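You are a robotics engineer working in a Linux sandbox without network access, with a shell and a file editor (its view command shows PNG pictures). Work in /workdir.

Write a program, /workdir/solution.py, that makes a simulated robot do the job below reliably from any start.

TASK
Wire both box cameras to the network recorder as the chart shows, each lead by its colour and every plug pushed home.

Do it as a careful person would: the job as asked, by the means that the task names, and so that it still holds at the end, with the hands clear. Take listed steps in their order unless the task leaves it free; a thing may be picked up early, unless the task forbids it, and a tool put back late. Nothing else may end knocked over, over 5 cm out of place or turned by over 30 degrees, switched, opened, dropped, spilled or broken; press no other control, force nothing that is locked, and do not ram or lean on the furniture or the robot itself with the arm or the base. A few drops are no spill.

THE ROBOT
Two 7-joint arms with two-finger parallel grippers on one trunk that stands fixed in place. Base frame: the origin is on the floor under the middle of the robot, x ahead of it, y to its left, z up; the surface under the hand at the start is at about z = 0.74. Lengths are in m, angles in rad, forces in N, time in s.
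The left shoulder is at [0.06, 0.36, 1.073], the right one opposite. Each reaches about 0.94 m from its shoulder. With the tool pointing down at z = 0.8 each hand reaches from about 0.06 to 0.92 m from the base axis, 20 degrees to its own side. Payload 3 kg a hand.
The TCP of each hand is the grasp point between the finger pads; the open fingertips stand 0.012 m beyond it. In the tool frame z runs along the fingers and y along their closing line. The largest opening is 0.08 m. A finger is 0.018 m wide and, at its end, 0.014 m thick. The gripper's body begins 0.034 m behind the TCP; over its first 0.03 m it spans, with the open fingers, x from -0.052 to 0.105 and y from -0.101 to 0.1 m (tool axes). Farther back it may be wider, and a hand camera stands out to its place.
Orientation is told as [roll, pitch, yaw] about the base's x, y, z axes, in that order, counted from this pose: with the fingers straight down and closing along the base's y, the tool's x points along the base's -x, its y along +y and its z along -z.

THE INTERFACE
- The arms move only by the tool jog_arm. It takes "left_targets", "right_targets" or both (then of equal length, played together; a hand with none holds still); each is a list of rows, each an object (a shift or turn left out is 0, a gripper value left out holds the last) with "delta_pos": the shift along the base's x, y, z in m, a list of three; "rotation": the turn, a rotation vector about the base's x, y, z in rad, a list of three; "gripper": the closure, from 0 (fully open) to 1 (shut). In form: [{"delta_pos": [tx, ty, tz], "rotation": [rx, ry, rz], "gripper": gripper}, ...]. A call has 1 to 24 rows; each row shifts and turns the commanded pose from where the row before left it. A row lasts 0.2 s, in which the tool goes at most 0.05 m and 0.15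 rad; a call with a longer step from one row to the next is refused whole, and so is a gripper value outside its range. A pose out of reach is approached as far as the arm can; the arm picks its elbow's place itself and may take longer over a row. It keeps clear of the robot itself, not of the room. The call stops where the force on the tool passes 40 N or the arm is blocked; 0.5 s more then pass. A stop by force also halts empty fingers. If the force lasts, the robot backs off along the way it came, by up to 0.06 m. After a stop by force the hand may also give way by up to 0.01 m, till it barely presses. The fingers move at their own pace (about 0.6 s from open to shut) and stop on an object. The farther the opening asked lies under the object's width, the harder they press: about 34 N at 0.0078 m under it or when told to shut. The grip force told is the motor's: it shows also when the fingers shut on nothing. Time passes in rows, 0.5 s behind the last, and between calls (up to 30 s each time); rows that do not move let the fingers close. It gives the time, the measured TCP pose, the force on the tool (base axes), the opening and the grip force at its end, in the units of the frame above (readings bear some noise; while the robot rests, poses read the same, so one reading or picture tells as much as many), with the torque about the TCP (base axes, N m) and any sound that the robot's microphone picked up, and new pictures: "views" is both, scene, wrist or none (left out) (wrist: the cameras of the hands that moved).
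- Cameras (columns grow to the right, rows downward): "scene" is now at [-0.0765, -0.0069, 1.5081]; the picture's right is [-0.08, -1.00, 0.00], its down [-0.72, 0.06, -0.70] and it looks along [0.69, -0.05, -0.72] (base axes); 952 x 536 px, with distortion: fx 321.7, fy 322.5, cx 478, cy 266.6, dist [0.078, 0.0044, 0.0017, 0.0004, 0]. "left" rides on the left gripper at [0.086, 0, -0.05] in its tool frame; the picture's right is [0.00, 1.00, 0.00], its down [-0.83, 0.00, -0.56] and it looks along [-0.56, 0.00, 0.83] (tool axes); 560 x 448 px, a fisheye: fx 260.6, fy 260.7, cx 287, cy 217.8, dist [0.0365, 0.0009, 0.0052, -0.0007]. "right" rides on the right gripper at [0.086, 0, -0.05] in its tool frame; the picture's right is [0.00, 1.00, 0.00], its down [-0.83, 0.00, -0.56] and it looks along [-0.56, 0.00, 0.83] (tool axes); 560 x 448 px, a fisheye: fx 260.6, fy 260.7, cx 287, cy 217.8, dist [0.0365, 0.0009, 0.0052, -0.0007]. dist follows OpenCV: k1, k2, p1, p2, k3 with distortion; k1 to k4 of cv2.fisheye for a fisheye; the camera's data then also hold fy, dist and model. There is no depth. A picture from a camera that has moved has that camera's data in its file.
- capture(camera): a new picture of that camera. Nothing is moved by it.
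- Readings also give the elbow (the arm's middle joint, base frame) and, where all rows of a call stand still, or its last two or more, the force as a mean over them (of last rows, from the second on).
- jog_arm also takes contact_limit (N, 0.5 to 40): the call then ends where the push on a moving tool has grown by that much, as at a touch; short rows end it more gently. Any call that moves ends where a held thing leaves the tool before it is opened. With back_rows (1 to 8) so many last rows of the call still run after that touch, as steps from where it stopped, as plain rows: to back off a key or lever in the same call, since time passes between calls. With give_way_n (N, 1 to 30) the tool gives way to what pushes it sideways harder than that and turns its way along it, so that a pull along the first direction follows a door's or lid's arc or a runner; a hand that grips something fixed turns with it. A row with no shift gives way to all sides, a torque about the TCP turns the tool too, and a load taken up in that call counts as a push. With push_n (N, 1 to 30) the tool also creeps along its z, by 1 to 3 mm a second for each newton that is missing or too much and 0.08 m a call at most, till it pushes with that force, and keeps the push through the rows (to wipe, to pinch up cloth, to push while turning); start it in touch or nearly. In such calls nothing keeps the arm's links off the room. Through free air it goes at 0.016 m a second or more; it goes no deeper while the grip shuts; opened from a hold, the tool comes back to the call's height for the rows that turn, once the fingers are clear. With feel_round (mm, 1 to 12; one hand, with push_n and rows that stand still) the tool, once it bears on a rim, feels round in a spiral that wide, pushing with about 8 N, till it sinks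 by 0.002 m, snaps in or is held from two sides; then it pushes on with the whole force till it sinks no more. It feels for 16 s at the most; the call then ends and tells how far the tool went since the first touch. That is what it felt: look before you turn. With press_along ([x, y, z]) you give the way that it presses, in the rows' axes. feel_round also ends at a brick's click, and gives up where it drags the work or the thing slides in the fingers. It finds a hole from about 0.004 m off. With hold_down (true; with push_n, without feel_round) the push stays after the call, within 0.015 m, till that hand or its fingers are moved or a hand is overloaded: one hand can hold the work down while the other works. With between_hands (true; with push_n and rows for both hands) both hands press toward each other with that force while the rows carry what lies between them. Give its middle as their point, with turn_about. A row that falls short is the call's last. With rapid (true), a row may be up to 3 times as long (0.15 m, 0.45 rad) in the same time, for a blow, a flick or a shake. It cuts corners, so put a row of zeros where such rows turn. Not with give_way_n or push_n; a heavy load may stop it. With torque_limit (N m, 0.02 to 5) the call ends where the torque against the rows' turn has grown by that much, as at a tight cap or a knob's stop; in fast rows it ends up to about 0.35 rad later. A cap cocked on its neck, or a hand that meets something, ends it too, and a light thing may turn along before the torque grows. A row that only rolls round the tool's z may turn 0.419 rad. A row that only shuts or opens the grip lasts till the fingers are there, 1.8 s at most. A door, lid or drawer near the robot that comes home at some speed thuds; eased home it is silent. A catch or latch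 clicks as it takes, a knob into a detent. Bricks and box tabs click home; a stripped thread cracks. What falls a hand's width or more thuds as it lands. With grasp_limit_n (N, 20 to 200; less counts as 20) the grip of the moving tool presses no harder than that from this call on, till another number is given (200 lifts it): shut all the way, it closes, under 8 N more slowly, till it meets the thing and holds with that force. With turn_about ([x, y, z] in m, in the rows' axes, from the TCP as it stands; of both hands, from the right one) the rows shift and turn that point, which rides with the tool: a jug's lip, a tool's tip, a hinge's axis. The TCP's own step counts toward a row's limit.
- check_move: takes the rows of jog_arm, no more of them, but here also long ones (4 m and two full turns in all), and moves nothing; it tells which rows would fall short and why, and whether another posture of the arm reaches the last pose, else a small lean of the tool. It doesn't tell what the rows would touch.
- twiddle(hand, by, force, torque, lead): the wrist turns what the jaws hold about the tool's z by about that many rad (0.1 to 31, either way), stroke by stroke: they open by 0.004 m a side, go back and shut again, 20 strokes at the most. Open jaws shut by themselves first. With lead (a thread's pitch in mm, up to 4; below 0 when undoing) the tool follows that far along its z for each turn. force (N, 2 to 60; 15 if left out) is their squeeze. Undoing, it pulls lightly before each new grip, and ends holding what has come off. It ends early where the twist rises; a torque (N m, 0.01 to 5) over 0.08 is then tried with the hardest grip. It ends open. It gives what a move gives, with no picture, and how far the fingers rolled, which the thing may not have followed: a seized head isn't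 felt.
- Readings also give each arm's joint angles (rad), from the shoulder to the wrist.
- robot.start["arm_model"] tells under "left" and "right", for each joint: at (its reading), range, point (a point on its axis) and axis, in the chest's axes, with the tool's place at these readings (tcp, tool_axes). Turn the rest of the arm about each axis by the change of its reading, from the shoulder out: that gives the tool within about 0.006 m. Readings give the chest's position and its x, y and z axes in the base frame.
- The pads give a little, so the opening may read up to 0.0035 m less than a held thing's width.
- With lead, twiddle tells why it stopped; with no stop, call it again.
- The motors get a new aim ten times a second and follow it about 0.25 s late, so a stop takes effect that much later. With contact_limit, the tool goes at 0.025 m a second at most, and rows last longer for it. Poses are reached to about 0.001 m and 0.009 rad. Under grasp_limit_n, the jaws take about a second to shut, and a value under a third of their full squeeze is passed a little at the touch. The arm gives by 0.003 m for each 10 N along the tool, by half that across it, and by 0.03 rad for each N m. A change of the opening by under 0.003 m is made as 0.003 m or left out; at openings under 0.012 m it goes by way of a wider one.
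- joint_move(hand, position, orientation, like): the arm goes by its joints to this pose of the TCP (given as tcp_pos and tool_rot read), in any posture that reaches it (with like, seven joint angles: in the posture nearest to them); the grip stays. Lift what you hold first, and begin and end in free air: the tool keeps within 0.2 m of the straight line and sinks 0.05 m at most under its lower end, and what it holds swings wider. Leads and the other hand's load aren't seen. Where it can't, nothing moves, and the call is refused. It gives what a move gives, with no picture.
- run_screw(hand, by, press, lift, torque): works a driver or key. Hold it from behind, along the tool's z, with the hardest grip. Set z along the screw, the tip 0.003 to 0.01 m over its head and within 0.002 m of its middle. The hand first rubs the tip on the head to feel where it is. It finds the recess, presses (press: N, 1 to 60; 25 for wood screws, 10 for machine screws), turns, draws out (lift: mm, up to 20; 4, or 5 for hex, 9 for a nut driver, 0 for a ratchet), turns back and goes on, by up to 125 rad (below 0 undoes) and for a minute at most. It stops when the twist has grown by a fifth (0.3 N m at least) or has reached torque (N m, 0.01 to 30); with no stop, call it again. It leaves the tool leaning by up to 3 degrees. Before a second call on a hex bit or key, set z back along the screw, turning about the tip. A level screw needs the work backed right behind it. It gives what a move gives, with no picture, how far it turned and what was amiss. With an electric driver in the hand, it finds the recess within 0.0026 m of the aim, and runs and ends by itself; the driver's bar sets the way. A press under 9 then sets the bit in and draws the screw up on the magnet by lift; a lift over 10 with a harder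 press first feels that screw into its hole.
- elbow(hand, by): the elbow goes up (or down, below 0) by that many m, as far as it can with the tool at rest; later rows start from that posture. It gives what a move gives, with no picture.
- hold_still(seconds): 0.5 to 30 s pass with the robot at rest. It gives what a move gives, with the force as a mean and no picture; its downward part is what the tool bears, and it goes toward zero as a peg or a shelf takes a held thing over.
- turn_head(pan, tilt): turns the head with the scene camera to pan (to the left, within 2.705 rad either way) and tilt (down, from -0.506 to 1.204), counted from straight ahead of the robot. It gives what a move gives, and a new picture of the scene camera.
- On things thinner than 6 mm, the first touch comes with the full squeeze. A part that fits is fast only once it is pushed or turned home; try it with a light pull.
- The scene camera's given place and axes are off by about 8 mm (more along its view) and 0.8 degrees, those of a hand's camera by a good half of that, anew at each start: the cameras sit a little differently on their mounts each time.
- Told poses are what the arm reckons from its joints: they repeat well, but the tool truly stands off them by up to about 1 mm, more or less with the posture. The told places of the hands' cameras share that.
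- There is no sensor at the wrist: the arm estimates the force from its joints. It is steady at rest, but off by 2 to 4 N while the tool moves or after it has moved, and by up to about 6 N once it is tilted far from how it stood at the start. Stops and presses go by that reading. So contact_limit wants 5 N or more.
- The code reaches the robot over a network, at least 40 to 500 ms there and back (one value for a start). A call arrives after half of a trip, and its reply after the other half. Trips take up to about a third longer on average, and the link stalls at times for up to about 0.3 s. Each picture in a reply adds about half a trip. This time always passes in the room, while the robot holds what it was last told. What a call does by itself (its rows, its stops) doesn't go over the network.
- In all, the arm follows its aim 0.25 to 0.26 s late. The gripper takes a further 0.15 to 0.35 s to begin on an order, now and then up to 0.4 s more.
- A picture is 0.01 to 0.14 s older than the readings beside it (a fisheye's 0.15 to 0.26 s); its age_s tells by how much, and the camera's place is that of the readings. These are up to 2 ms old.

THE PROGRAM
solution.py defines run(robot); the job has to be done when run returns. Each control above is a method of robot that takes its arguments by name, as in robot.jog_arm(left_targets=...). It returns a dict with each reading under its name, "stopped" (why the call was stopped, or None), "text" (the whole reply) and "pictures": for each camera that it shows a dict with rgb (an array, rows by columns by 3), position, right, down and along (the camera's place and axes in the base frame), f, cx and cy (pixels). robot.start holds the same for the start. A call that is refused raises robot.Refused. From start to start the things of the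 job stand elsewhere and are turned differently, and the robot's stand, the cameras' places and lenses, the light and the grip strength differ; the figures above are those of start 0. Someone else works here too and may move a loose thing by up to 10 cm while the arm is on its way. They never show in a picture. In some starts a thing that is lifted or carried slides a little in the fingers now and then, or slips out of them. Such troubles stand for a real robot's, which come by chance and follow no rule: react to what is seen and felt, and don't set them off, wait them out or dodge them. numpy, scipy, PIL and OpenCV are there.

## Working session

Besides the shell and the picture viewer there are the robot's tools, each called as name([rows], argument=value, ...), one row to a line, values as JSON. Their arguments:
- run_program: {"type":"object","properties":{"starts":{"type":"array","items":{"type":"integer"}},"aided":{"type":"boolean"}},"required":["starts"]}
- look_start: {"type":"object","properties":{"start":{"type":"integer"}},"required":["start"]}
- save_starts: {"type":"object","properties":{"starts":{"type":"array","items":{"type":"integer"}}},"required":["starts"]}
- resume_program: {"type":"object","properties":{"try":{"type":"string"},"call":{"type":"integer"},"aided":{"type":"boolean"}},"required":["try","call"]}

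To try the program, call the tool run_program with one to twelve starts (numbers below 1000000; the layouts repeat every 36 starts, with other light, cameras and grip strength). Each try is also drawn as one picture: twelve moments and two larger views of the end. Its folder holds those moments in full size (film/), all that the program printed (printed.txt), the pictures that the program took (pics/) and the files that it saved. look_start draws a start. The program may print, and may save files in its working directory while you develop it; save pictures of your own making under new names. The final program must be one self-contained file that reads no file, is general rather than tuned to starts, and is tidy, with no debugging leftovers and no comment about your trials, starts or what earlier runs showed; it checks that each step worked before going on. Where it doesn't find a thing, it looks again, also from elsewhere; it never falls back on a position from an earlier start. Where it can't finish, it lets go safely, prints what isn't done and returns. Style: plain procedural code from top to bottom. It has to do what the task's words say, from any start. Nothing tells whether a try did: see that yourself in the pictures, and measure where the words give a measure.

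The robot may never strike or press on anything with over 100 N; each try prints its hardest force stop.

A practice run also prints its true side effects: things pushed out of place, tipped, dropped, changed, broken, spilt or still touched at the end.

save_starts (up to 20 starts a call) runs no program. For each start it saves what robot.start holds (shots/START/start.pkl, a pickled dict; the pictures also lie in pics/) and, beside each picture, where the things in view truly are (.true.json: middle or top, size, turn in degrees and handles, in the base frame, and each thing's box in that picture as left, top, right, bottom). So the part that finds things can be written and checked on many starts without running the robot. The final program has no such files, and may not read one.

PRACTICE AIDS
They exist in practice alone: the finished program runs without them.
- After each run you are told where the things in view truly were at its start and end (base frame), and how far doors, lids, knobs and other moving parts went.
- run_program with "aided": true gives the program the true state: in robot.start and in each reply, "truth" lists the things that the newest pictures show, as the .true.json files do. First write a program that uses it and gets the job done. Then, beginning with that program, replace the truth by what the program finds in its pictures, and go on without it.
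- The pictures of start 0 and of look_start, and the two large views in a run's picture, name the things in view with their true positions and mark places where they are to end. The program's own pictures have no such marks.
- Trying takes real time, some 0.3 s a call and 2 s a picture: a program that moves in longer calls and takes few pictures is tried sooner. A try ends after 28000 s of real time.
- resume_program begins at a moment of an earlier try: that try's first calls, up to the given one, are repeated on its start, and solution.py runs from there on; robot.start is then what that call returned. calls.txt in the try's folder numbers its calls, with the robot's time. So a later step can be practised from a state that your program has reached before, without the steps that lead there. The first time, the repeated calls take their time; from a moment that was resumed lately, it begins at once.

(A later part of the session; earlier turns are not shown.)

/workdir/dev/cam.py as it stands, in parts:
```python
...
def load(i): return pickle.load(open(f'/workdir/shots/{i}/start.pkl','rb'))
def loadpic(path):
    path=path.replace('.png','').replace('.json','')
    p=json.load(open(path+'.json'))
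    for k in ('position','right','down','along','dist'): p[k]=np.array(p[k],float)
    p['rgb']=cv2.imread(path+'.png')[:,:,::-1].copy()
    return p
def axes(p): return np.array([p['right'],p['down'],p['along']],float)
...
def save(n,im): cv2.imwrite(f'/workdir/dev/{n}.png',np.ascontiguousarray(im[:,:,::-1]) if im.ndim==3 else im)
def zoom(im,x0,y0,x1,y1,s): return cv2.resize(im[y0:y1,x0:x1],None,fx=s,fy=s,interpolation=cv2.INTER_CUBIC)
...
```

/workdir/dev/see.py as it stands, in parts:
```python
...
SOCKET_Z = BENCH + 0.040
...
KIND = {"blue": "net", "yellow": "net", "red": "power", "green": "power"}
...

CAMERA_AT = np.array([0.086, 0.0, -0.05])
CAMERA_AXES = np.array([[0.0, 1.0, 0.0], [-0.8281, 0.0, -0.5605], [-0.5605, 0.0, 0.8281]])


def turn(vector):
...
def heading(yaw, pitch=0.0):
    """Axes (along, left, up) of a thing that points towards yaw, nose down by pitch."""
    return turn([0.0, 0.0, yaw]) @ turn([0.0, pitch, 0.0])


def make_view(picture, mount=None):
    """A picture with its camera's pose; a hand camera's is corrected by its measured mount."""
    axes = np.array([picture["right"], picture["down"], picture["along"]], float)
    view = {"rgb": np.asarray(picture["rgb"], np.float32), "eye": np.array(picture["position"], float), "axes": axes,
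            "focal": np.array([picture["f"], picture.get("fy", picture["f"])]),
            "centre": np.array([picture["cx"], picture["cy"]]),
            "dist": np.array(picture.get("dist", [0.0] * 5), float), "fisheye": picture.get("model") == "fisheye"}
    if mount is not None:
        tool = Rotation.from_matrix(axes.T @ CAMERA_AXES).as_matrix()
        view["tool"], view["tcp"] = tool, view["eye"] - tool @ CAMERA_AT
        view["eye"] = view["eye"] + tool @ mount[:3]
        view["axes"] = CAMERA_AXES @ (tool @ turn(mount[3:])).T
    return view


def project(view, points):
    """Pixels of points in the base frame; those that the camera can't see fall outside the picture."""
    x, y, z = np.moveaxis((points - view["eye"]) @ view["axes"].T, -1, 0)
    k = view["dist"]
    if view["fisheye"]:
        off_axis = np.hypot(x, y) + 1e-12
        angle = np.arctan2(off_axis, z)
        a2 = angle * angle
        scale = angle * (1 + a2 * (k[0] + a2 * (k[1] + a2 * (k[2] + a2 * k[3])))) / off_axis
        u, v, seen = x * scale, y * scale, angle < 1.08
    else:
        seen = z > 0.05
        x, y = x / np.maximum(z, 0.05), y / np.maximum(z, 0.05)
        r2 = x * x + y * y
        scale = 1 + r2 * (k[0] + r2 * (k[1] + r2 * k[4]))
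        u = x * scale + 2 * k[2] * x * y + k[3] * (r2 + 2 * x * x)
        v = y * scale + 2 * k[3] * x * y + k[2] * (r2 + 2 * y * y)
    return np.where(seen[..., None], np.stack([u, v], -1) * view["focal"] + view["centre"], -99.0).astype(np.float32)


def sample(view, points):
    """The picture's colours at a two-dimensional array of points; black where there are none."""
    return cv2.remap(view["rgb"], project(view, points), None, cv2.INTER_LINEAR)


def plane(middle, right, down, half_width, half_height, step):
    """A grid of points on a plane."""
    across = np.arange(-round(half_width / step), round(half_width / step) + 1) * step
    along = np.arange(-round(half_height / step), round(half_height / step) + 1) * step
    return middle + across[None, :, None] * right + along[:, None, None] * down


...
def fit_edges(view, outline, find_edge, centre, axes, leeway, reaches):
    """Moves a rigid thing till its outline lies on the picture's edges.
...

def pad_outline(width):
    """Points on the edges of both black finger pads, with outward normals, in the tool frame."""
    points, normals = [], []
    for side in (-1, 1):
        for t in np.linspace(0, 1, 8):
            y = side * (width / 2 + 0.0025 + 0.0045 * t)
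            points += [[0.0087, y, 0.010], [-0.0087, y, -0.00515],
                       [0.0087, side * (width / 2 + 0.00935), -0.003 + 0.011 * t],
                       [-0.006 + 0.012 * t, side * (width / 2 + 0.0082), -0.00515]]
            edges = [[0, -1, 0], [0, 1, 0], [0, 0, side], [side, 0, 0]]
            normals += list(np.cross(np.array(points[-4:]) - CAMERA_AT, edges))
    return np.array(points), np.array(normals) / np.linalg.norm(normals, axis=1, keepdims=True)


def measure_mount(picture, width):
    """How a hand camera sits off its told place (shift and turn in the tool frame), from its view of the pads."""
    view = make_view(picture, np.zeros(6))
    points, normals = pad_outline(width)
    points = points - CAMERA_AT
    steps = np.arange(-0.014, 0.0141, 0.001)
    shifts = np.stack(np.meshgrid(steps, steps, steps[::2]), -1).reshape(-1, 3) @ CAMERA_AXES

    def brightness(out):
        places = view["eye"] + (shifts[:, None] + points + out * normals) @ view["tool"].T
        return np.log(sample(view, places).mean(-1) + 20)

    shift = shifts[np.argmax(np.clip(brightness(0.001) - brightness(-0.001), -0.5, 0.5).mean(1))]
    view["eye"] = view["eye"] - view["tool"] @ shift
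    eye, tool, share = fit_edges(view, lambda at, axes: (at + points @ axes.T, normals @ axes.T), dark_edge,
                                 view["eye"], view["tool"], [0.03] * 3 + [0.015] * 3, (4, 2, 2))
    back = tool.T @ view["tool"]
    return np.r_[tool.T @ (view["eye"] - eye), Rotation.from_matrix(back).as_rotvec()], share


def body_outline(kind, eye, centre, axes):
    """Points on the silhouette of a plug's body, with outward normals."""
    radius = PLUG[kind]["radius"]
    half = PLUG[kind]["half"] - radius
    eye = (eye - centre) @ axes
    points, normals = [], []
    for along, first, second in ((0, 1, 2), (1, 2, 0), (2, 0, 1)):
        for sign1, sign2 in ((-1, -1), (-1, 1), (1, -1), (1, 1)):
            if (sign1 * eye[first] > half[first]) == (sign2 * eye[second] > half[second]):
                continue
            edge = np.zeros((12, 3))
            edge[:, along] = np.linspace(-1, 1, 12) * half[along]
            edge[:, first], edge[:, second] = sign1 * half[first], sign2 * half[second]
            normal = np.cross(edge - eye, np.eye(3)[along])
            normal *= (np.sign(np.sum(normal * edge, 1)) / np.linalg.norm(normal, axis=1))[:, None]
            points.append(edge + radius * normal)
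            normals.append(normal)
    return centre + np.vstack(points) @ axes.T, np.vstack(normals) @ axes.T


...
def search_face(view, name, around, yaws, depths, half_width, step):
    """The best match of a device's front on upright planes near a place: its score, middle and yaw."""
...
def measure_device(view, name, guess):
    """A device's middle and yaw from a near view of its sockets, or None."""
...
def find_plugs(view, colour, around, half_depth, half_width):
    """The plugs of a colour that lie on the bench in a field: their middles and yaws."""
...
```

```bash
cd /workdir/dev; python3 - <<'EOF'
from cam import loadpic,save,zoom
from see import *
np.set_printoptions(precision=1,suppress=True,linewidth=200)
ims=[]
for s,h in ((7,'left'),(7,'right'),(0,'right'),(0,'left')):
    pic=loadpic(f'../runs/007_start{s}/pics/001_{h}.png')
    view = make_view(pic, np.zeros(6))
    points, normals = pad_outline(0.08)
    points = points - CAMERA_AT
    steps = np.arange(-0.016, 0.0161, 0.001)
    shifts = np.stack(np.meshgrid(steps, steps, np.arange(-0.03,0.0301,0.002)), -1).reshape(-1, 3)
    def brightness(out):
        o=[]
        for part in np.array_split(shifts@ CAMERA_AXES,2):
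            places = view["eye"] + (part[:, None] + points + out * normals) @ view["tool"].T
            o.append(np.log(sample(view, places).mean(-1) + 20))
        return np.vstack(o)
    sc=np.clip(brightness(0.001) - brightness(-0.001), -0.5, 0.5).mean(1)
    k=np.argmax(sc);print(s,h,shifts[k]*1000,sc[k]*100)
    uv=project(view,view["eye"] + (shifts[k]@CAMERA_AXES + points) @ view["tool"].T)
    im=zoom(pic['rgb'],100,260,480,400,3)
    for u,v in uv: cv2.circle(im,(int((u-100+.5)*3),int((v-260+.5)*3)),2,(255,0,0),-1)
    ims.append(im)
save('a',np.vstack(ims))
EOF
```

```text
7 left [  1.  -1. -12.] 49.985115
7 right [ 1. -3. 10.] 50.0
0 right [ 0.  3. -2.] 49.663727
0 left [3. 1. 2.] 50.0
```

View /workdir/dev/a.png

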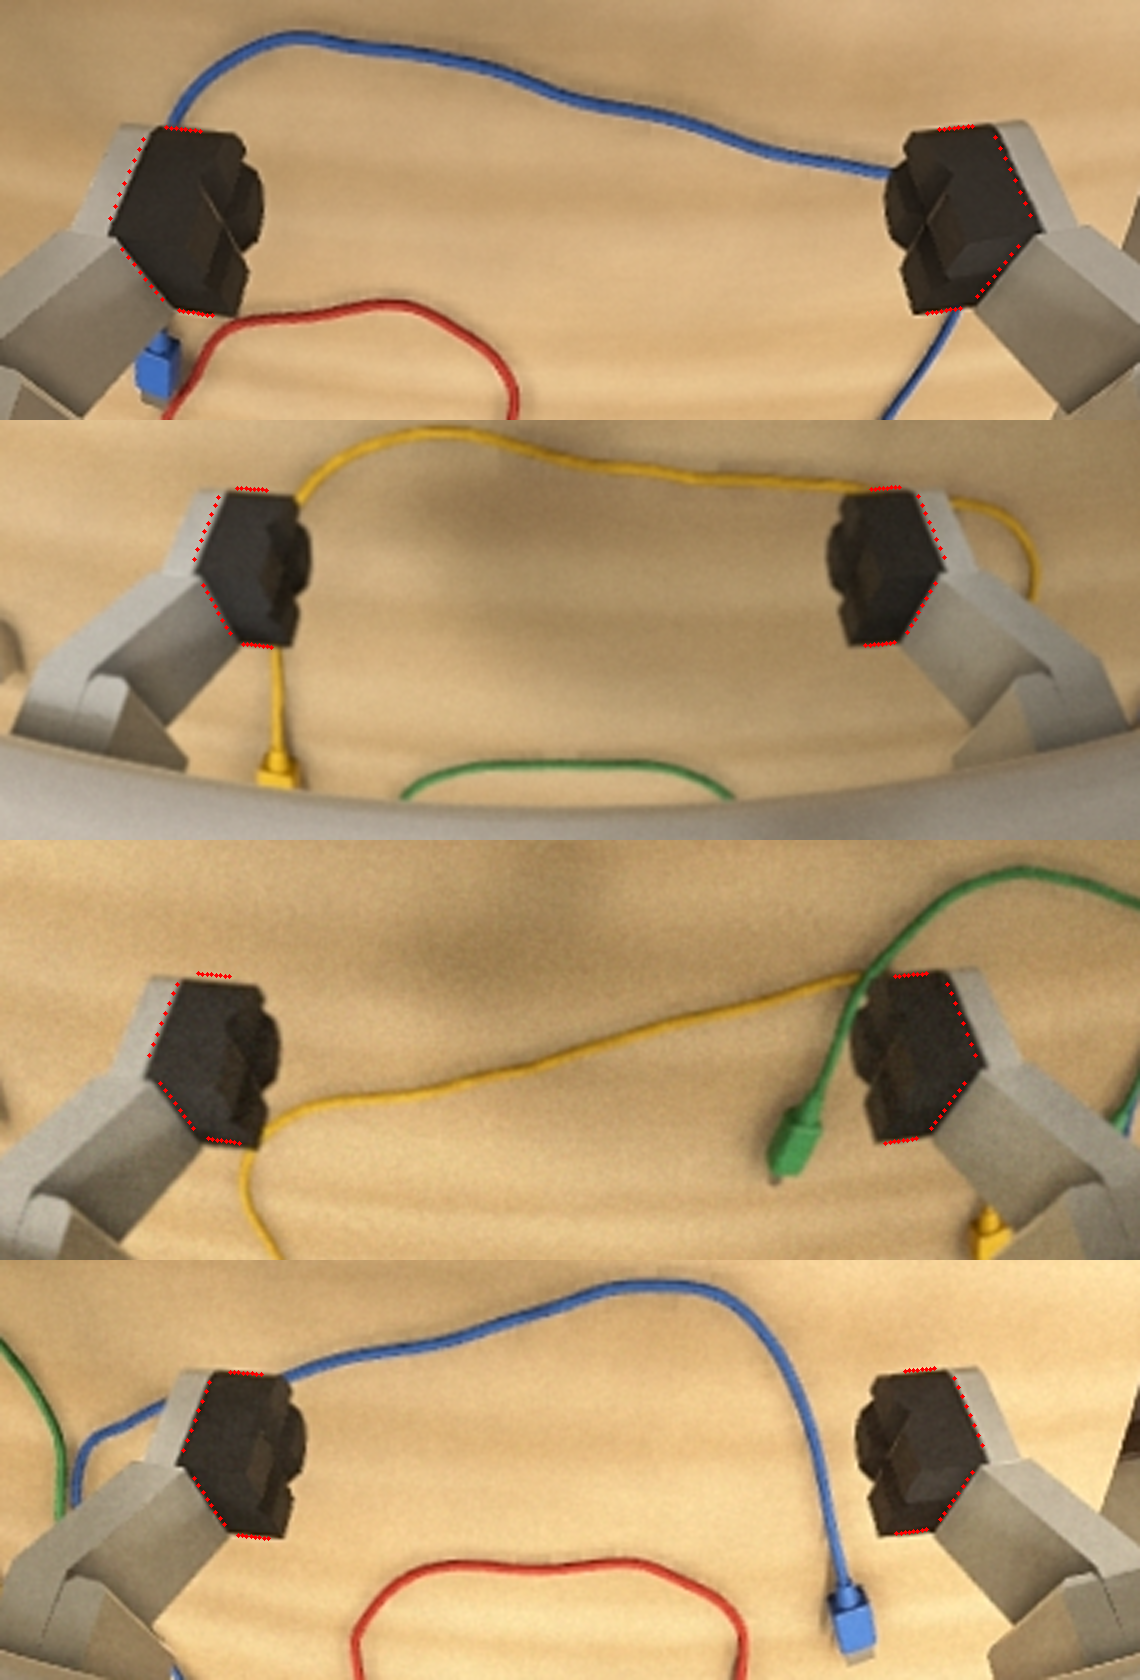

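```bash
cd /workdir/dev; python3 - <<'EOF'
s=open('see.py').read()
old=s[s.index('def measure_mount'):s.index('def body_outline')]
new='''def measure_mount(picture, width):
    """How a hand camera sits off its told place (shift and turn in the tool frame), from its view of the pads."""
    view = make_view(picture, np.zeros(6))
    points, normals = pad_outline(width)
    points = points - CAMERA_AT
    sideways, forward = np.arange(-0.018, 0.0181, 0.0012), np.arange(-0.03, 0.0301, 0.002)
    shifts = np.stack(np.meshgrid(sideways, sideways, forward), -1).reshape(-1, 3) @ CAMERA_AXES

    def brightness(out):
        places = view["eye"] + (shifts[:, None] + points[::3] + out * normals[::3]) @ view["tool"].T
        return np.log(sample(view, places).mean(-1) + 20)

    shift = shifts[np.argmax(np.clip(brightness(0.001) - brightness(-0.001), -0.7, 0.7).mean(1))]
    eye, tool, share = fit_edges(view, lambda at, axes: (at + points @ axes.T, normals @ axes.T), dark_edge,
                                 view["eye"] + view["tool"] @ shift, view["tool"], [0.03] * 3 + [0.01] * 3, (4, 3, 2, 2))
    return np.r_[tool.T @ (view["eye"] - eye), Rotation.from_matrix(tool.T @ view["tool"]).as_rotvec()], share


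'''
open('see.py','w').write(s.replace(old,new))
EOF
cat > t5.py <<'EOF'
from cam import loadpic,load,glob,pickle,save,json
from see import *
import time
np.set_printoptions(precision=1,suppress=True,linewidth=200)
for i in range(36):
    d=load(i);o=[]
    for h in ('left','right'):
        m,s=measure_mount(d['pictures'][h],d[h+'_width']);o+=['%.2f'%s,m*1000]
        f=f'../runs/007_start{i}/pics/001_{h}.png'
        if glob.glob(f): m,s=measure_mount(loadpic(f),0.08);print('      ',h,s,m*1000)
    print(i,*o)
EOF
time python3 t5.py
```

```text
       left 1.0 [ 1.7 -2.6 -0.6  4.8 -1.1 -0.6]
       right 1.0 [ 0.7  0.1  4.3 -7.3 -1.6  9.4]
0 1.00 [ 1.6 -2.4 -0.5  5.8 -1.6  0.1] 1.00 [ 0.7  0.   4.4 -7.  -2.7  9.4]
1 1.00 [ 3.4 -1.  -0.1  0.1 -2.4 -3.8] 0.95 [ 5.9 -7.1 -3.7  1.6 -2.  -2.5]
2 1.00 [-3.7 -0.3 -0.8  6.8 -5.  -1.1] 0.98 [ 3.6  6.8 -6.9 -3.6 -5.5  4.7]
       left 1.0 [-1.4 -4.4  4.6 -2.7 -5.9 -2. ]
       right 1.0 [-4.8  1.4  1.  -0.8 -5.   2.3]
3 0.97 [-1.5 -4.4  4.6 -2.8 -4.8 -1.6] 0.84 [-4.9  1.5  1.   1.6 -4.   2.1]
4 0.88 [-7.6  1.4  6.1 -7.2  1.  -1. ] 0.97 [-5.5 -4.6  6.6 -0.5 -2.9 -1.3]
5 1.00 [-6.8  2.6  7.6 -5.9  1.   1.3] 1.00 [-3.9  2.2  3.3  8.4  0.6 -5.1]
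6 0.98 [-5.8  8.4  6.7 -2.4 -0.4  3. ] 0.97 [-3.5  0.6  8.2 -2.8 -4.5  1.6]
       left 1.0 [-7.9 -1.6  9.5  1.3  0.3  0.5]
       right 1.0 [ 4.5 -0.9 -9.9  0.5 -4.9  1.6]
7 0.86 [-7.9 -1.6  9.5  0.8  0.5  0.5] 0.95 [ 4.6 -1.  -9.8  0.8 -6.4  0.6]
8 0.98 [ 2.1  3.4 -7.1 -4.4 -5.3  3. ] 1.00 [ 0.6  1.5 -1.5  8.7 -4.9 -2.7]
9 1.00 [ 2.3  4.4  8.7  9.7 -3.3 -6.7] 1.00 [-2.7  1.2  1.3  4.  -6.1 -3.1]
10 0.94 [-7.1 -0.3  8.6  2.4 -1.2  3.5] 0.97 [ 5.  -4.2 -0.7 -1.6 -0.2 -1.3]
11 0.97 [-0.6 -6.   4.4  1.7 -0.6  1.1] 0.95 [-4.9  1.1  4.   0.9 -6.9 -2.8]
       left 1.0 [ 3.6  3.  -6.1  2.3 -5.1 -4.6]
       right 1.0 [ 5.6  2.8  0.5  4.8 -1.2 -1.6]
12 0.88 [ 3.6  2.8 -6.2  2.2 -4.1 -5.6] 0.97 [ 5.8  2.5  0.6  4.1 -3.  -4.1]
13 0.94 [ 4.6  0.1 -4.6 12.  -3.8 -3.8] 0.95 [ 5.3 -3.4 -5.5  1.5 -3.7 -1.8]
14 1.00 [-5.3  2.   9.9  2.  -0.4 -5.2] 1.00 [ 2.  -3.9 -2.8 -2.  -5.1  2.2]
15 0.95 [-2.4  3.   0.3 -2.1 -3.6  4.4] 1.00 [  2.4   1.2 -10.3  -1.5  -2.3   4.8]
16 0.97 [-6.6  3.3  4.1  0.9 -6.7  0.8] 0.88 [-4.1  3.8 -2.2 -1.4 -2.2  5. ]
       left 1.0 [ 4.9  0.5 -5.1  5.9 -4.4 -2.7]
       right 1.0 [-1.2  0.6  4.4  4.3 -2.6 -0.6]
17 1.00 [ 4.9  0.6 -4.9  6.5 -5.3 -1.2] 0.91 [-1.5  1.   4.2  5.   0.6  1.6]
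       left 1.0 [ 2.1 -3.  -0.9  2.1 -2.5 -0.5]
       right 1.0 [ 3.6  3.1 -4.   3.  -1.1  1.8]
18 1.00 [ 1.8 -3.8 -1.3 -0.   1.1 -6.6] 1.00 [ 3.7  2.9 -3.9  2.1 -2.4 -0.5]
19 0.98 [ 3.2 -2.  -4.6 -2.9 -5.6  3.7] 1.00 [ 4.7  2.7 -8.8  3.1 -4.4 -0.2]
20 0.91 [-8.   4.8  5.9  5.9 -6.7 -2.6] 0.97 [ 2.2  0.7  0.6 -0.7 -2.3  0.4]
21 0.98 [-6.5 -0.8  3.8  3.2 -5.   0.2] 0.89 [ 3.1  0.9 -3.   4.7 -2.9 -3.5]
22 1.00 [ 1.8  0.5 -1.8  1.4 -3.2  2.8] 0.98 [-4.5 -1.8  7.4  0.5 -1.8 -6.8]
23 1.00 [-3.7  4.3  1.2  1.8 -5.7  4.3] 0.88 [-2.   2.3  3.4  8.9 -1.9 -3.1]
24 0.86 [ 3.9  1.6 -2.3  1.2 -3.9 -2.9] 1.00 [-10.6   1.7   5.3  -2.5  -3.5   2.3]
25 0.94 [-4.9  0.4  7.4  2.1 -3.1  2.9] 0.94 [-1.5 -0.8 -1.3  2.3 -4.2  0.6]
26 0.95 [-5.6 -1.7 -2.4  5.8 -5.7 -1.8] 1.00 [-3.5 -1.   3.2  0.1  1.8  4.1]
27 1.00 [ 6.1 -3.6  1.4  2.1  6.1 -1.3] 1.00 [-0.9 -0.3 -5.1 -0.6 -4.5 -1. ]
28 0.91 [-4.9  1.5 -1.2 -2.8 -0.3 -4.1] 1.00 [ 2.  -0.6 -0.6 -6.3 -2.3  6. ]
29 0.95 [ 2.2 -3.4  3.4  4.  -3.9  3.8] 1.00 [-0.1 -0.4 -0.4  4.7 -6.  -5.2]
30 1.00 [-1.  -0.8 -6.4 -0.2 -5.1  2.3] 0.88 [ 6.6  0.2 -3.5  4.5 -2.1  3.6]
31 0.88 [-4.6 -1.9  2.  -4.3  0.5 -0.3] 1.00 [ 1.8  0.4 -3.8 -8.5 -4.9  6.3]
32 1.00 [-1.9 -0.2  5.5  5.1 -2.6  4.1] 1.00 [ 3.   3.8 -5.   0.6 -1.7  4.3]
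       left 1.0 [ 6.6 -1.6 -1.6 -1.   1.2 -0.7]
       right 1.0 [ 3.9 -1.1 -4.4  0.3 -1.5  2.1]
33 1.00 [ 6.7 -1.5 -1.7 -0.9  2.  -0.4] 0.98 [ 3.8 -0.7 -4.8  3.5  1.8  4.3]
34 0.97 [-1.8  3.   6.1 -1.4  0.9 -0.8] 0.88 [ 5.4 -3.3 -6.3  2.3 -0.1  2.6]
       left 1.0 [ 3.2  0.5 -7.5 -1.5 -2.2 -1. ]
       right 1.0 [-0.6 -4.   3.7 -2.2  0.1  4.6]
35 0.98 [ 3.5  1.3 -7.3  0.8 -4.5  4.6] 0.97 [-0.3 -4.4  3.9 -1.6 -1.6  0. ]
real	0m21.623s
user	0m19.095s
sys	0m3.503s
```

```bash
cd /workdir/dev; cat > t6.py <<'EOF'
from cam import loadpic,load,glob,pickle,save,json
from see import *
import time,re
np.set_printoptions(precision=1,suppress=True,linewidth=200)
for s in (0,17,33,35,12,7,18,3):
    R=f'../runs/007_start{s}'
    lines=[l for l in open(R+'/printed.txt') if re.match(r'(left|right) \w+ \w+ plug',l)]
    fs=sorted(glob.glob(R+'/pics/*.png'))[-8:]
    M={h:measure_mount(loadpic(R+f'/pics/001_{h}.png'),0.08)[0] for h in ('left','right')}
    print('start',s)
    for l,f in zip(lines,fs):
        h,colour=l.split()[:2];a=re.findall(r'\[(.*?)\]',l)
        c=np.array(eval(a[0]));tcp=np.array(a[1].split(),float);yaw=np.radians(float(l.split(']')[1].split()[0]))
        v=make_view(loadpic(f),M[h]);t0=time.time()
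        P=find_plugs(v,colour,c,0.07,0.07)
        if KIND[colour]=='net': c=c-0.0015*heading(yaw)[:,0]
        print('  ',h,colour,(v['tcp']-tcp)*1000,[((p['centre']-c)[:2]*1000,round(np.degrees(p['yaw']-yaw),1),round(p['share'],2)) for p in P],'%.2f'%(time.time()-t0))
EOF
python3 t6.py | sed 's/np.float64//g; s/array//g'
```

```text
start 0
   left blue [-0.5 -0.2  0.4] [(([-1.2, -0.7]), (-0.1), (0.92))] 0.01
   left red [-0.2 -0.1  0. ] [(([-1.6, -0.9]), (0.6), (0.85))] 0.01
   left red [-0.1 -0.1  0.2] [(([-1.9, -0.6]), (-0.5), (0.83))] 0.01
   right blue [-0.2 -1.   0.4] [(([-0.2, -0.9]), (-0.7), (0.92))] 0.01
   right yellow [-0.1 -0.8  0.4] [(([ 0.7, -0.3]), (-0.2), (0.89))] 0.01
   right yellow [-0.2 -1.   0.5] [(([-0.1, -1.1]), (0.2), (0.89))] 0.01
   right green [-0.4 -0.7  0.4] [(([-0.2, -0.3]), (0.1), (0.81))] 0.01
   right green [-0.2 -0.8  0.3] [(([ 0.1, -1.2]), (-0.6), (0.86))] 0.01
start 17
   left blue [-0.5  0.   0.1] [(([-0. ,  0.3]), (0.0), (0.86))] 0.01
   left blue [-0.2 -0.1 -0.1] [(([-0.5,  0.2]), (0.2), (0.89))] 0.01
   left red [-0.5  0.   0. ] [(([-0.6,  0.3]), (-0.2), (0.85))] 0.01
   right red [ 0.6 -0.3  0.4] [(([ 0.7, -0.4]), (-0.1), (0.85))] 0.01
   right yellow [ 0.6 -0.2  0.1] [(([ 1.5, -0.7]), (-0.7), (0.89))] 0.01
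   right yellow [0.8 0.1 0.3] [(([ 1.6, -0.1]), (-0.6), (0.89))] 0.01
   right green [ 0.8 -0.1  0.5] [(([ 1. , -0.2]), (0.1), (0.86))] 0.01
   right green [0.5 0.1 0.2] [(([1. , 0.2]), (0.1), (0.86))] 0.01
start 33
   left blue [ 0.3  0.2 -0. ] [(([0.3, 0.4]), (0.3), (0.92))] 0.01
   left red [ 0.3  0.2 -0.1] [(([0.6, 0.5]), (0.1), (0.83))] 0.01
   left red [0.2 0.2 0.2] [(([0.4, 0.8]), (0.3), (0.85))] 0.01
   right blue [-1.2  0.3  0.4] [(([-0.2,  0.1]), (-0.3), (0.92))] 0.01
   right yellow [-1.1  0.5  0.1] [(([-1.3, -0. ]), (-0.1), (0.9))] 0.01
   right yellow [-1.1  0.6  0.3] [(([-0.5,  0.1]), (-0.2), (0.89))] 0.01
   right green [-0.9  0.4  0.3] [(([-0.5,  0. ]), (-0.8), (0.83))] 0.01
   right green [-1.3  0.7  0.3] [(([-1.4,  1.4]), (-0.0), (0.82))] 0.01
start 35
   left blue [ 0.2 -0.7 -0.1] [(([-0.3, -0.7]), (-0.2), (0.83))] 0.01
   left blue [-0.  -0.  -0.2] [(([-1., -1.]), (-0.1), (0.9))] 0.01
   left red [-0.5 -0.4  0.1] [(([-0.2, -0.9]), (-0.2), (0.85))] 0.01
   right red [0.1 1.  0.1] [(([-0.1,  0.4]), (-0.5), (0.83))] 0.01
   right yellow [ 0.2  1.  -0. ] [(([0.5, 1.1]), (-0.1), (0.89))] 0.01
   right yellow [ 0.3  1.  -0. ] [(([0.8, 0.6]), (0.2), (0.89))] 0.01
   right green [0.1 1.2 0.1] [(([1.8, 0.8]), (0.3), (0.85))] 0.01
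   right green [0.1 1.1 0.3] [(([0.2, 1.1]), (0.1), (0.85))] 0.01
start 12
   left blue [-0.  -0.4  0.1] [(([-0.9, -0.9]), (-0.3), (0.89))] 0.01
   left blue [-0.1 -0.6  0. ] [(([-0.6, -1.1]), (-0.5), (0.9))] 0.01
   left red [-0.2 -0.4 -0.3] [(([-0.9, -0.6]), (-0.8), (0.86))] 0.01
   left red [ 0.3 -0.4  0.1] [(([-0.5, -0.8]), (-0.8), (0.86))] 0.01
   right yellow [0.3 1.  0.4] [(([ 0.2, -0. ]), (-0.8), (0.89))] 0.01
   right yellow [0.4 1.1 0.1] [(([0.9, 0.6]), (0.1), (0.89))] 0.01
   right green [0.4 1.  0.3] [(([1.2, 0.9]), (-0.5), (0.86))] 0.01
   right green [0.3 1.2 0.6] [(([1.1, 0.7]), (-0.4), (0.81))] 0.01
start 7
   left blue [-0.4 -0.1 -0.1] [(([-0.6, -0.8]), (0.4), (0.9))] 0.01
   left red [-0.5  0.1 -0.2] [(([-0.8, -0.4]), (-0.1), (0.85))] 0.01
   right blue [ 0.7 -1.1  0.3] [(([ 1.2, -1.5]), (0.7), (0.9))] 0.01
   right red [ 0.6 -1.  -0.1] [(([ 0.1, -0.8]), (-0.1), (0.85))] 0.01
   right yellow [ 0.7 -1.   0.3] [(([ 0.8, -0.6]), (0.1), (0.89))] 0.01
   right yellow [ 0.6 -0.9  0.2] [(([ 0.8, -1.3]), (-0.1), (0.89))] 0.01
   right green [ 0.7 -1.3  0.1] [(([ 1.1, -0.7]), (-0.1), (0.85))] 0.01
   right green [ 0.7 -0.9  0.3] [(([ 0.6, -0.9]), (-0.0), (0.85))] 0.01
start 18
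   right blue [-1.1 -1.1  0.5] [(([ 0.3, -2.1]), (0.1), (0.9))] 0.01
   right yellow [-1.3 -0.8  0.4] [(([ 0.1, -1.2]), (-0.0), (0.89))] 0.01
   right yellow [-1.1 -1.   0.4] [(([-0.2, -1.5]), (-0.2), (0.89))] 0.01
   right green [-1.  -0.8  0.4] [(([-0.4, -1.1]), (-0.3), (0.86))] 0.01
   right green [-0.7 -0.8  0.2] [(([ 0.6, -1.9]), (0.4), (0.86))] 0.01
   left blue [-0.3  0.2  0.2] [(([1., 0.]), (0.6), (0.9))] 0.01
   left red [-0.3  0.5  0.2] [(([ 0.4, -0.2]), (0.0), (0.85))] 0.01
   left red [-0.1  0.3  0.1] [(([ 0.6, -0.5]), (-0.0), (0.85))] 0.01
start 3
   left blue [ 0.  -0.7 -0.1] [(([ 0.5, -1.1]), (-0.4), (0.85))] 0.01
   left blue [-0.1 -0.2 -0.3] [(([-0.6, -1.4]), (-0.1), (0.88))] 0.01
   left red [-0.1 -0.2 -0. ] [(([ 0.4, -0.8]), (0.2), (0.85))] 0.01
   right red [0.1 1.  0.4] [(([0.1, 0.9]), (1.0), (0.83))] 0.01
   right yellow [0.2 1.2 0.4] [(([0.2, 2. ]), (0.4), (0.89))] 0.01
   right yellow [0.1 1.2 0.3] [(([-0.4,  1.7]), (0.3), (0.89))] 0.01
   right green [-0.1  1.4  0.1] [(([-1. ,  1.4]), (-0.1), (0.85))] 0.01
   right green [0.3 0.9 0.2] [(([-0.8,  1.3]), (0.2), (0.76))] 0.01
```

```bash
cd /workdir/dev; python3 - <<'EOF'
s=open('see.py').read()
s=s.replace('''CAMERA_AT = np.array([0.086, 0.0, -0.05])
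CAMERA_AXES = np.array([[0.0, 1.0, 0.0], [-0.8281, 0.0, -0.5605], [-0.5605, 0.0, 0.8281]])

''','')
old=s[s.index('def make_view'):s.index('def project')]
s=s.replace(old,'''def make_view(picture):
    """A picture with its camera's told pose and lens."""
    return {"rgb": np.asarray(picture["rgb"], np.float32), "eye": np.array(picture["position"], float),
            "axes": np.array([picture["right"], picture["down"], picture["along"]], float),
            "focal": np.array([picture["f"], picture.get("fy", picture["f"])]),
            "centre": np.array([picture["cx"], picture["cy"]]),
            "dist": np.array(picture.get("dist", [0.0] * 5), float), "fisheye": picture.get("model") == "fisheye"}


def mounted_view(picture, tcp, tool, mount):
    """A hand camera's picture, posed by the tool's reading and the camera's measured place on the tool."""
    return {**make_view(picture), "eye": tcp + tool @ mount[0], "axes": mount[1] @ tool.T, "tcp": tcp, "tool": tool}


''')
s=s.replace('''def pad_outline(width):
    """Points on the edges of both black finger pads, with outward normals, in the tool frame."""''','''def pad_outline(width, eye):
    """Points on the edges of both black finger pads, with outward normals, in the tool frame."""''').replace("np.array(points[-4:]) - CAMERA_AT","np.array(points[-4:]) - eye")
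old=s[s.index('def measure_mount'):s.index('def body_outline')]
s=s.replace(old,'''def measure_mount(picture, tcp, tool, width):
    """A hand camera's true place and axes in the tool frame, from its view of the pads, and how well they fit."""
    view = make_view(picture)
    told = (view["eye"] - tcp) @ tool
    points, normals = pad_outline(width, told)
    points = points - told
    sideways, forward = np.arange(-0.018, 0.0181, 0.0012), np.arange(-0.03, 0.0301, 0.002)
    shifts = np.stack(np.meshgrid(sideways, sideways, forward), -1).reshape(-1, 3) @ view["axes"]

    def brightness(out):
        return np.log(sample(view, view["eye"] + shifts[:, None] + (points + out * normals)[::3] @ tool.T).mean(-1) + 20)

    shift = shifts[np.argmax(np.clip(brightness(0.001) - brightness(-0.001), -0.7, 0.7).mean(1))]
    at, axes, share = fit_edges(view, lambda at, axes: (at + points @ axes.T, normals @ axes.T), dark_edge,
                                view["eye"] + shift, tool, [0.03] * 3 + [0.01] * 3, (4, 3, 2, 2))
    return (told + (view["eye"] - at) @ axes, view["axes"] @ axes), share


''')
open('see.py','w').write(s)
EOF
cat > off.py <<'EOF'
from cam import loadpic,load,glob,pickle,save,json,zoom
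from see import *
import time,re
np.set_printoptions(precision=1,suppress=True,linewidth=200)
AT=np.array([0.086,0,-0.05]);AX=np.array([[0,1,0],[-0.8267,0,-0.5627],[-0.5627,0,0.8267]])
def pose(p):
    ax=np.array([p['right'],p['down'],p['along']]);tool=Rotation.from_matrix(ax.T@AX).as_matrix()
    return p['position']-tool@AT,tool
def views(R):
    M={}
    for h in ('left','right'):
        p=loadpic(R+f'/pics/001_{h}.png');M[h]=measure_mount(p,*pose(p),0.08)[0]
    out=[]
    for f in sorted(glob.glob(R+'/pics/*.png')):
        if '000_' in f: continue
        p=loadpic(f);h='left' if 'left' in f else 'right'
        out.append((h,mounted_view(p,*pose(p),M[h])))
    return out
def top(v,mid,hw,hd,step=0.001,z=0.746):
    return np.clip(sample(v,plane(np.array([mid[0],mid[1],z]),np.array([0,-1.,0]),np.array([-1.,0,0]),hw,hd,step)),0,255).astype(np.uint8)
EOF
cat > t7.py <<'EOF'
from off import *
ims=[]
for s in (0,17,33,35,12,7,18,3):
    R=f'../runs/007_start{s}';V=views(R)
    txt=open(R+'/printed.txt').read();ry=float(re.search(r'row \[.*\] (\S+)',txt).group(1));T=eval(re.search(r'\[\(.*\)\]',txt).group(0))
    print('start',s)
    for h,v in V[2:4]:
        t0=time.time()
        r=search_face(v,'recorder',np.array([0.78,ry,SOCKET_Z]),np.arange(-3,4)*0.02,np.arange(-0.05,0.051,0.003),0.05,0.002)
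        o=[h,'rec %.2f'%r[0],(r[1][:2]-[0.7775,ry])*1000,round(r[2],2)]
        sg=1 if h=='left' else -1
        for n in ('white camera','grey camera'):
            c=search_face(v,n,np.array([0.78,ry+sg*0.3,SOCKET_Z]),[0],np.arange(-0.06,0.061,0.003),0.09,0.002)
            o+=[n,'%.2f'%c[0],(c[1][:2]-[0.7775,ry+sg*0.3])*1000]
        print('  ',*o,'%.1f'%(time.time()-t0))
        for colour in KIND:
            for p in find_plugs(v,colour,np.array([0.66,ry+sg*0.2]),0.2,0.27):
                t=min([t for t in T if colour in t[0]],key=lambda t:np.linalg.norm(t[1]-p['centre']))
                print('      ',colour,(p['centre']-t[1])[:2]*1000,round(np.degrees(p['yaw'])-t[2]),'%.2f'%p['share'],'y %.2f'%(t[1][1]-ry),end=';')
            print()
    for (h,v),n,y in zip(V[4:7],('white camera','grey camera','recorder'),(0.3,-0.3,0)):
        t0=time.time()
        d=measure_device(v,n,{'middle':np.array([0.785,ry+y+0.01,SOCKET_Z]),'yaw':0.0})
        print('  near',n,None if d is None else ((d['middle']-[0.7775,ry+y,0.78])*1000,round(d['yaw'],3)),'%.1f'%(time.time()-t0))
    if s in (0,17,33,3): ims.append(np.hstack([top(V[2][1],(0.66,ry+0.2),0.27,0.2,0.0008),top(V[3][1],(0.66,ry-0.2),0.27,0.2,0.0008)]))
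save('a',np.vstack(ims))
EOF
python3 t7.py | sed 's/np.float64//g; s/array//g; s/       */ /g'
```

```text
start 0
   left rec 0.69 [-2.5  5. ] 0.0 white camera 0.32 [53.5 -9. ] grey camera 0.57 [-21.5 -29. ] 1.7
 blue [-3.9  0.6] 9 0.56 y 0.32; blue [-3.7  0.4] -1 0.85 y 0.05;
 yellow [-3.3  1.1] 0 0.85 y -0.05;
 red [-2.3  0. ] 0 0.86 y 0.28; red [-2.4  0.4] -1 0.85 y 0.12;
 green [-0.9  0.8] 1 0.82 y -0.00;
   right rec 0.71 [ 0.5 -3. ] 0.0 white camera 0.35 [50.5 93. ] grey camera 0.70 [-12.5  15. ] 1.7
 blue [-2.3 -1.5] 5 0.88 y 0.05;
 yellow [-2.3 -1.8] 2 0.88 y -0.05; yellow [-2.1 -1.5] -2 0.86 y -0.32;

 green [-0.2 -0.2] -1 0.85 y -0.15; green [ 0.2 -0.9] -3 0.79 y -0.00;
  near white camera None 1.2
  near grey camera None 1.2
  near recorder (([-1.2,  0.2, -1. ]), (0.001)) 2.3
start 17
   left rec 0.74 [0.4 3. ] 0.02 white camera 0.35 [-42.5 -87. ] grey camera 0.61 [-54.5 -29. ] 1.7
 blue [-2.9  1.6] 17 0.51 y 0.36; blue [-1.7  0. ] -7 0.68 y 0.07;
 yellow [-0.9  0.6] -3 0.89 y -0.05;
 red [0.  0.8] -1 0.85 y -0.00; red [-0.4  0.5] -1 0.86 y 0.15;

   right rec 0.72 [ 0.5 -5. ] 0.0 white camera 0.35 [47.5 93. ] grey camera 0.72 [-6.5 15. ] 1.7
 blue [-1.4 -2.7] -3 0.86 y 0.07;
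 yellow [-1.3 -1.7] 2 0.86 y -0.05; yellow [-0.6 -2.2] -2 0.89 y -0.34;
 red [ 0.3 -1.9] 1 0.85 y -0.00;
 green [ 0.6 -0.9] -2 0.88 y -0.25; green [ 0.7 -1.2] 1 0.88 y -0.10;
  near white camera None 1.2
  near grey camera None 1.2
  near recorder (([-0.2,  0.6, -0.6]), (0.009)) 2.2
start 33
   left rec 0.71 [0.5 3. ] 0.0 white camera 0.31 [ 41.5 -93. ] grey camera 0.53 [-15.5 -59. ] 1.6
 blue [-1.4 -0.1] -5 0.88 y 0.05; blue [-2.6  0.4] 9 0.69 y 0.33;
 yellow [-0.6  0.5] 1 0.85 y -0.07;
 red [0.1 0.3] 0 0.83 y 0.10; red [-0.7  0.1] 0 0.82 y 0.22;

   right rec 0.68 [-2.6 -4.9] -0.02 white camera 0.33 [47.5 93. ] grey camera 0.72 [-6.5 25. ] 1.6
 blue [-1.5 -1.2] 3 0.88 y 0.05;
 yellow [-2.7 -0.5] -1 0.88 y -0.36; yellow [-1.4 -0.6] 2 0.81 y -0.07;

 green [-0.3 -1. ] 0 0.86 y -0.09; green [-0.1 -0.6] 0 0.86 y -0.23;
  near white camera None 1.2
  near grey camera None 1.2
  near recorder (([ 0.4, -0.1, -0.6]), (0.004)) 2.2
start 35
   left rec 0.66 [-2.6  2.9] 0.02 white camera 0.31 [20.5 73. ] grey camera 0.61 [-15.5 -29. ] 1.6
 blue [-4.1  0.1] 1 0.58 y 0.35; blue [-3.  -0.9] -2 0.81 y 0.07;
 yellow [-2.4 -1. ] 0 0.71 y -0.05;
 red [-1.9  0.5] -1 0.88 y 0.03; red [-1.7 -0.3] 1 0.86 y 0.18;
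 green [-1.8  1. ] 0 0.85 y -0.03;
   right rec 0.67 [ 0.5 -1. ] 0.0 white camera 0.36 [50.5 93. ] grey camera 0.71 [-12.5  17. ] 1.6
 blue [-2.2 -0.2] 0 0.88 y 0.07;
 yellow [-0.8 -0.3] 1 0.76 y -0.05; yellow [-1.4  0.4] 0 0.83 y -0.31;
 red [-0.3  0.3] 1 0.82 y 0.03;
 green [0.2 0.7] 0 0.88 y -0.03; green [0.7 0.9] -3 0.86 y -0.18;
  near white camera None 1.2
  near grey camera None 1.2
  near recorder (([-0.1, -0.1, -0.8]), (0.007)) 2.2
start 12
   left rec 0.73 [-2.5  1. ] 0.0 white camera 0.37 [-42.5 -91. ] grey camera 0.62 [-15.5 -27. ] 1.6
 blue [-2.9 -0.5] 0 0.71 y 0.32; blue [-3.1 -1.5] 0 0.85 y 0.05;
 yellow [-4.   0.3] -2 0.86 y -0.03;
 red [-1.2 -1.3] -1 0.86 y 0.11; red [-1.3 -1.2] 0 0.86 y 0.25;
 green [-2.  -0.9] -2 0.82 y 0.00;
   right rec 0.73 [ 0.5 -5. ] 0.0 white camera 0.36 [50.5 93. ] grey camera 0.75 [-9.5 17. ] 1.6
 blue [-0.8 -0.3] 2 0.90 y 0.05;
 yellow [-2.3  0.7] -1 0.75 y -0.30; yellow [-1.5  1.3] 0 0.88 y -0.03;

 green [0.6 0.7] 2 0.79 y 0.00; green [0.5 0.4] 0 0.85 y -0.13;
  near white camera None 1.2
  near grey camera None 1.2
  near recorder (([-0.2, -1.1, -0.9]), (-0.003)) 2.3
start 7
   left rec 0.70 [-2.5  0.9] 0.02 white camera 0.36 [-42.5 -89. ] grey camera 0.61 [29.5 35. ] 1.7
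 blue [-2.2 -1.2] -1 0.90 y 0.05; blue [-3.1 -1.1] 2 0.85 y 0.32;
 yellow [-2.5 -0.4] 0 0.86 y -0.07;
 red [-1.5 -0.8] 0 0.83 y 0.19; red [-1.3 -0.6] -1 0.83 y 0.04;

   right rec 0.63 [ 0.5 -3. ] 0.0 white camera 0.36 [47.5 93. ] grey camera 0.77 [-3.5 21. ] 1.6
 blue [-1.7 -0.9] 0 0.85 y 0.05;
 yellow [-1.5  0. ] -1 0.88 y -0.35; yellow [-1.9 -0.7] 0 0.85 y -0.07;
 red [-0.4 -1. ] 1 0.85 y 0.04;
 green [-0.5 -1. ] 2 0.88 y -0.15; green [-0.  -0.1] -1 0.88 y -0.31;
  near white camera None 1.2
  near grey camera None 1.2
  near recorder (([-0.5, -0.7, -1. ]), (0.005)) 2.2
start 18
   left rec 0.74 [3.5 1. ] 0.0 white camera 0.36 [56.5 -7. ] grey camera 0.56 [23.5 23. ] 1.7
 blue [ 0.3 -0.3] -2 0.89 y 0.02; blue [-0.   1.1] 12 0.53 y 0.31;
 yellow [-0.   0.4] -2 0.88 y -0.04;
 red [1.7 0.3] 0 0.85 y 0.13; red [ 1.6 -0.1] 0 0.83 y 0.26;

   right rec 0.69 [ 0.5 -3. ] 0.0 white camera 0.32 [-21.5  91. ] grey camera 0.73 [-6.5 17. ] 1.7
 blue [-2.1 -1.3] 1 0.88 y 0.02;
 yellow [-1.9 -0.9] -2 0.85 y -0.32; yellow [-2.6 -0.9] 0 0.90 y -0.04;

 green [-1.1 -1.6] 0 0.83 y -0.23; green [-0.1 -1.9] 0 0.79 y -0.10;
  near white camera None 1.2
  near grey camera None 1.2
  near recorder (([-0.3, -0.7,  0.1]), (0.001)) 2.2
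start 3
   left rec 0.74 [0.5 1. ] 0.0 white camera 0.35 [53.5 -7. ] grey camera 0.62 [-54.5 -25. ] 1.6
 blue [-1.8 -0.5] 2 0.58 y 0.34; blue [-2.4 -2.1] -1 0.82 y 0.07;
 yellow [-2.3 -0.3] -4 0.88 y -0.06;
 red [ 0.  -0.9] -1 0.86 y 0.18; red [-0.5 -1. ] 1 0.81 y 0.02;

   right rec 0.63 [-2.5 -3. ] 0.0 white camera 0.31 [26.5 93. ] grey camera 0.76 [-9.5 15. ] 1.7
 blue [-3.5  1.6] -169 0.78 y 0.07;
 yellow [-2.1  2.9] 1 0.76 y -0.33; yellow [-2.7  2.3] 0 0.86 y -0.06;
 red [-0.9  1.7] 1 0.85 y 0.02;
 green [-1.4  1.5] -4 0.85 y -0.28; green [-1.5  1.2] 2 0.88 y -0.13;
  near white camera None 1.3
  near grey camera None 1.2
  near recorder (([-0. , -0.9, -0.6]), (0.001)) 2.2
```

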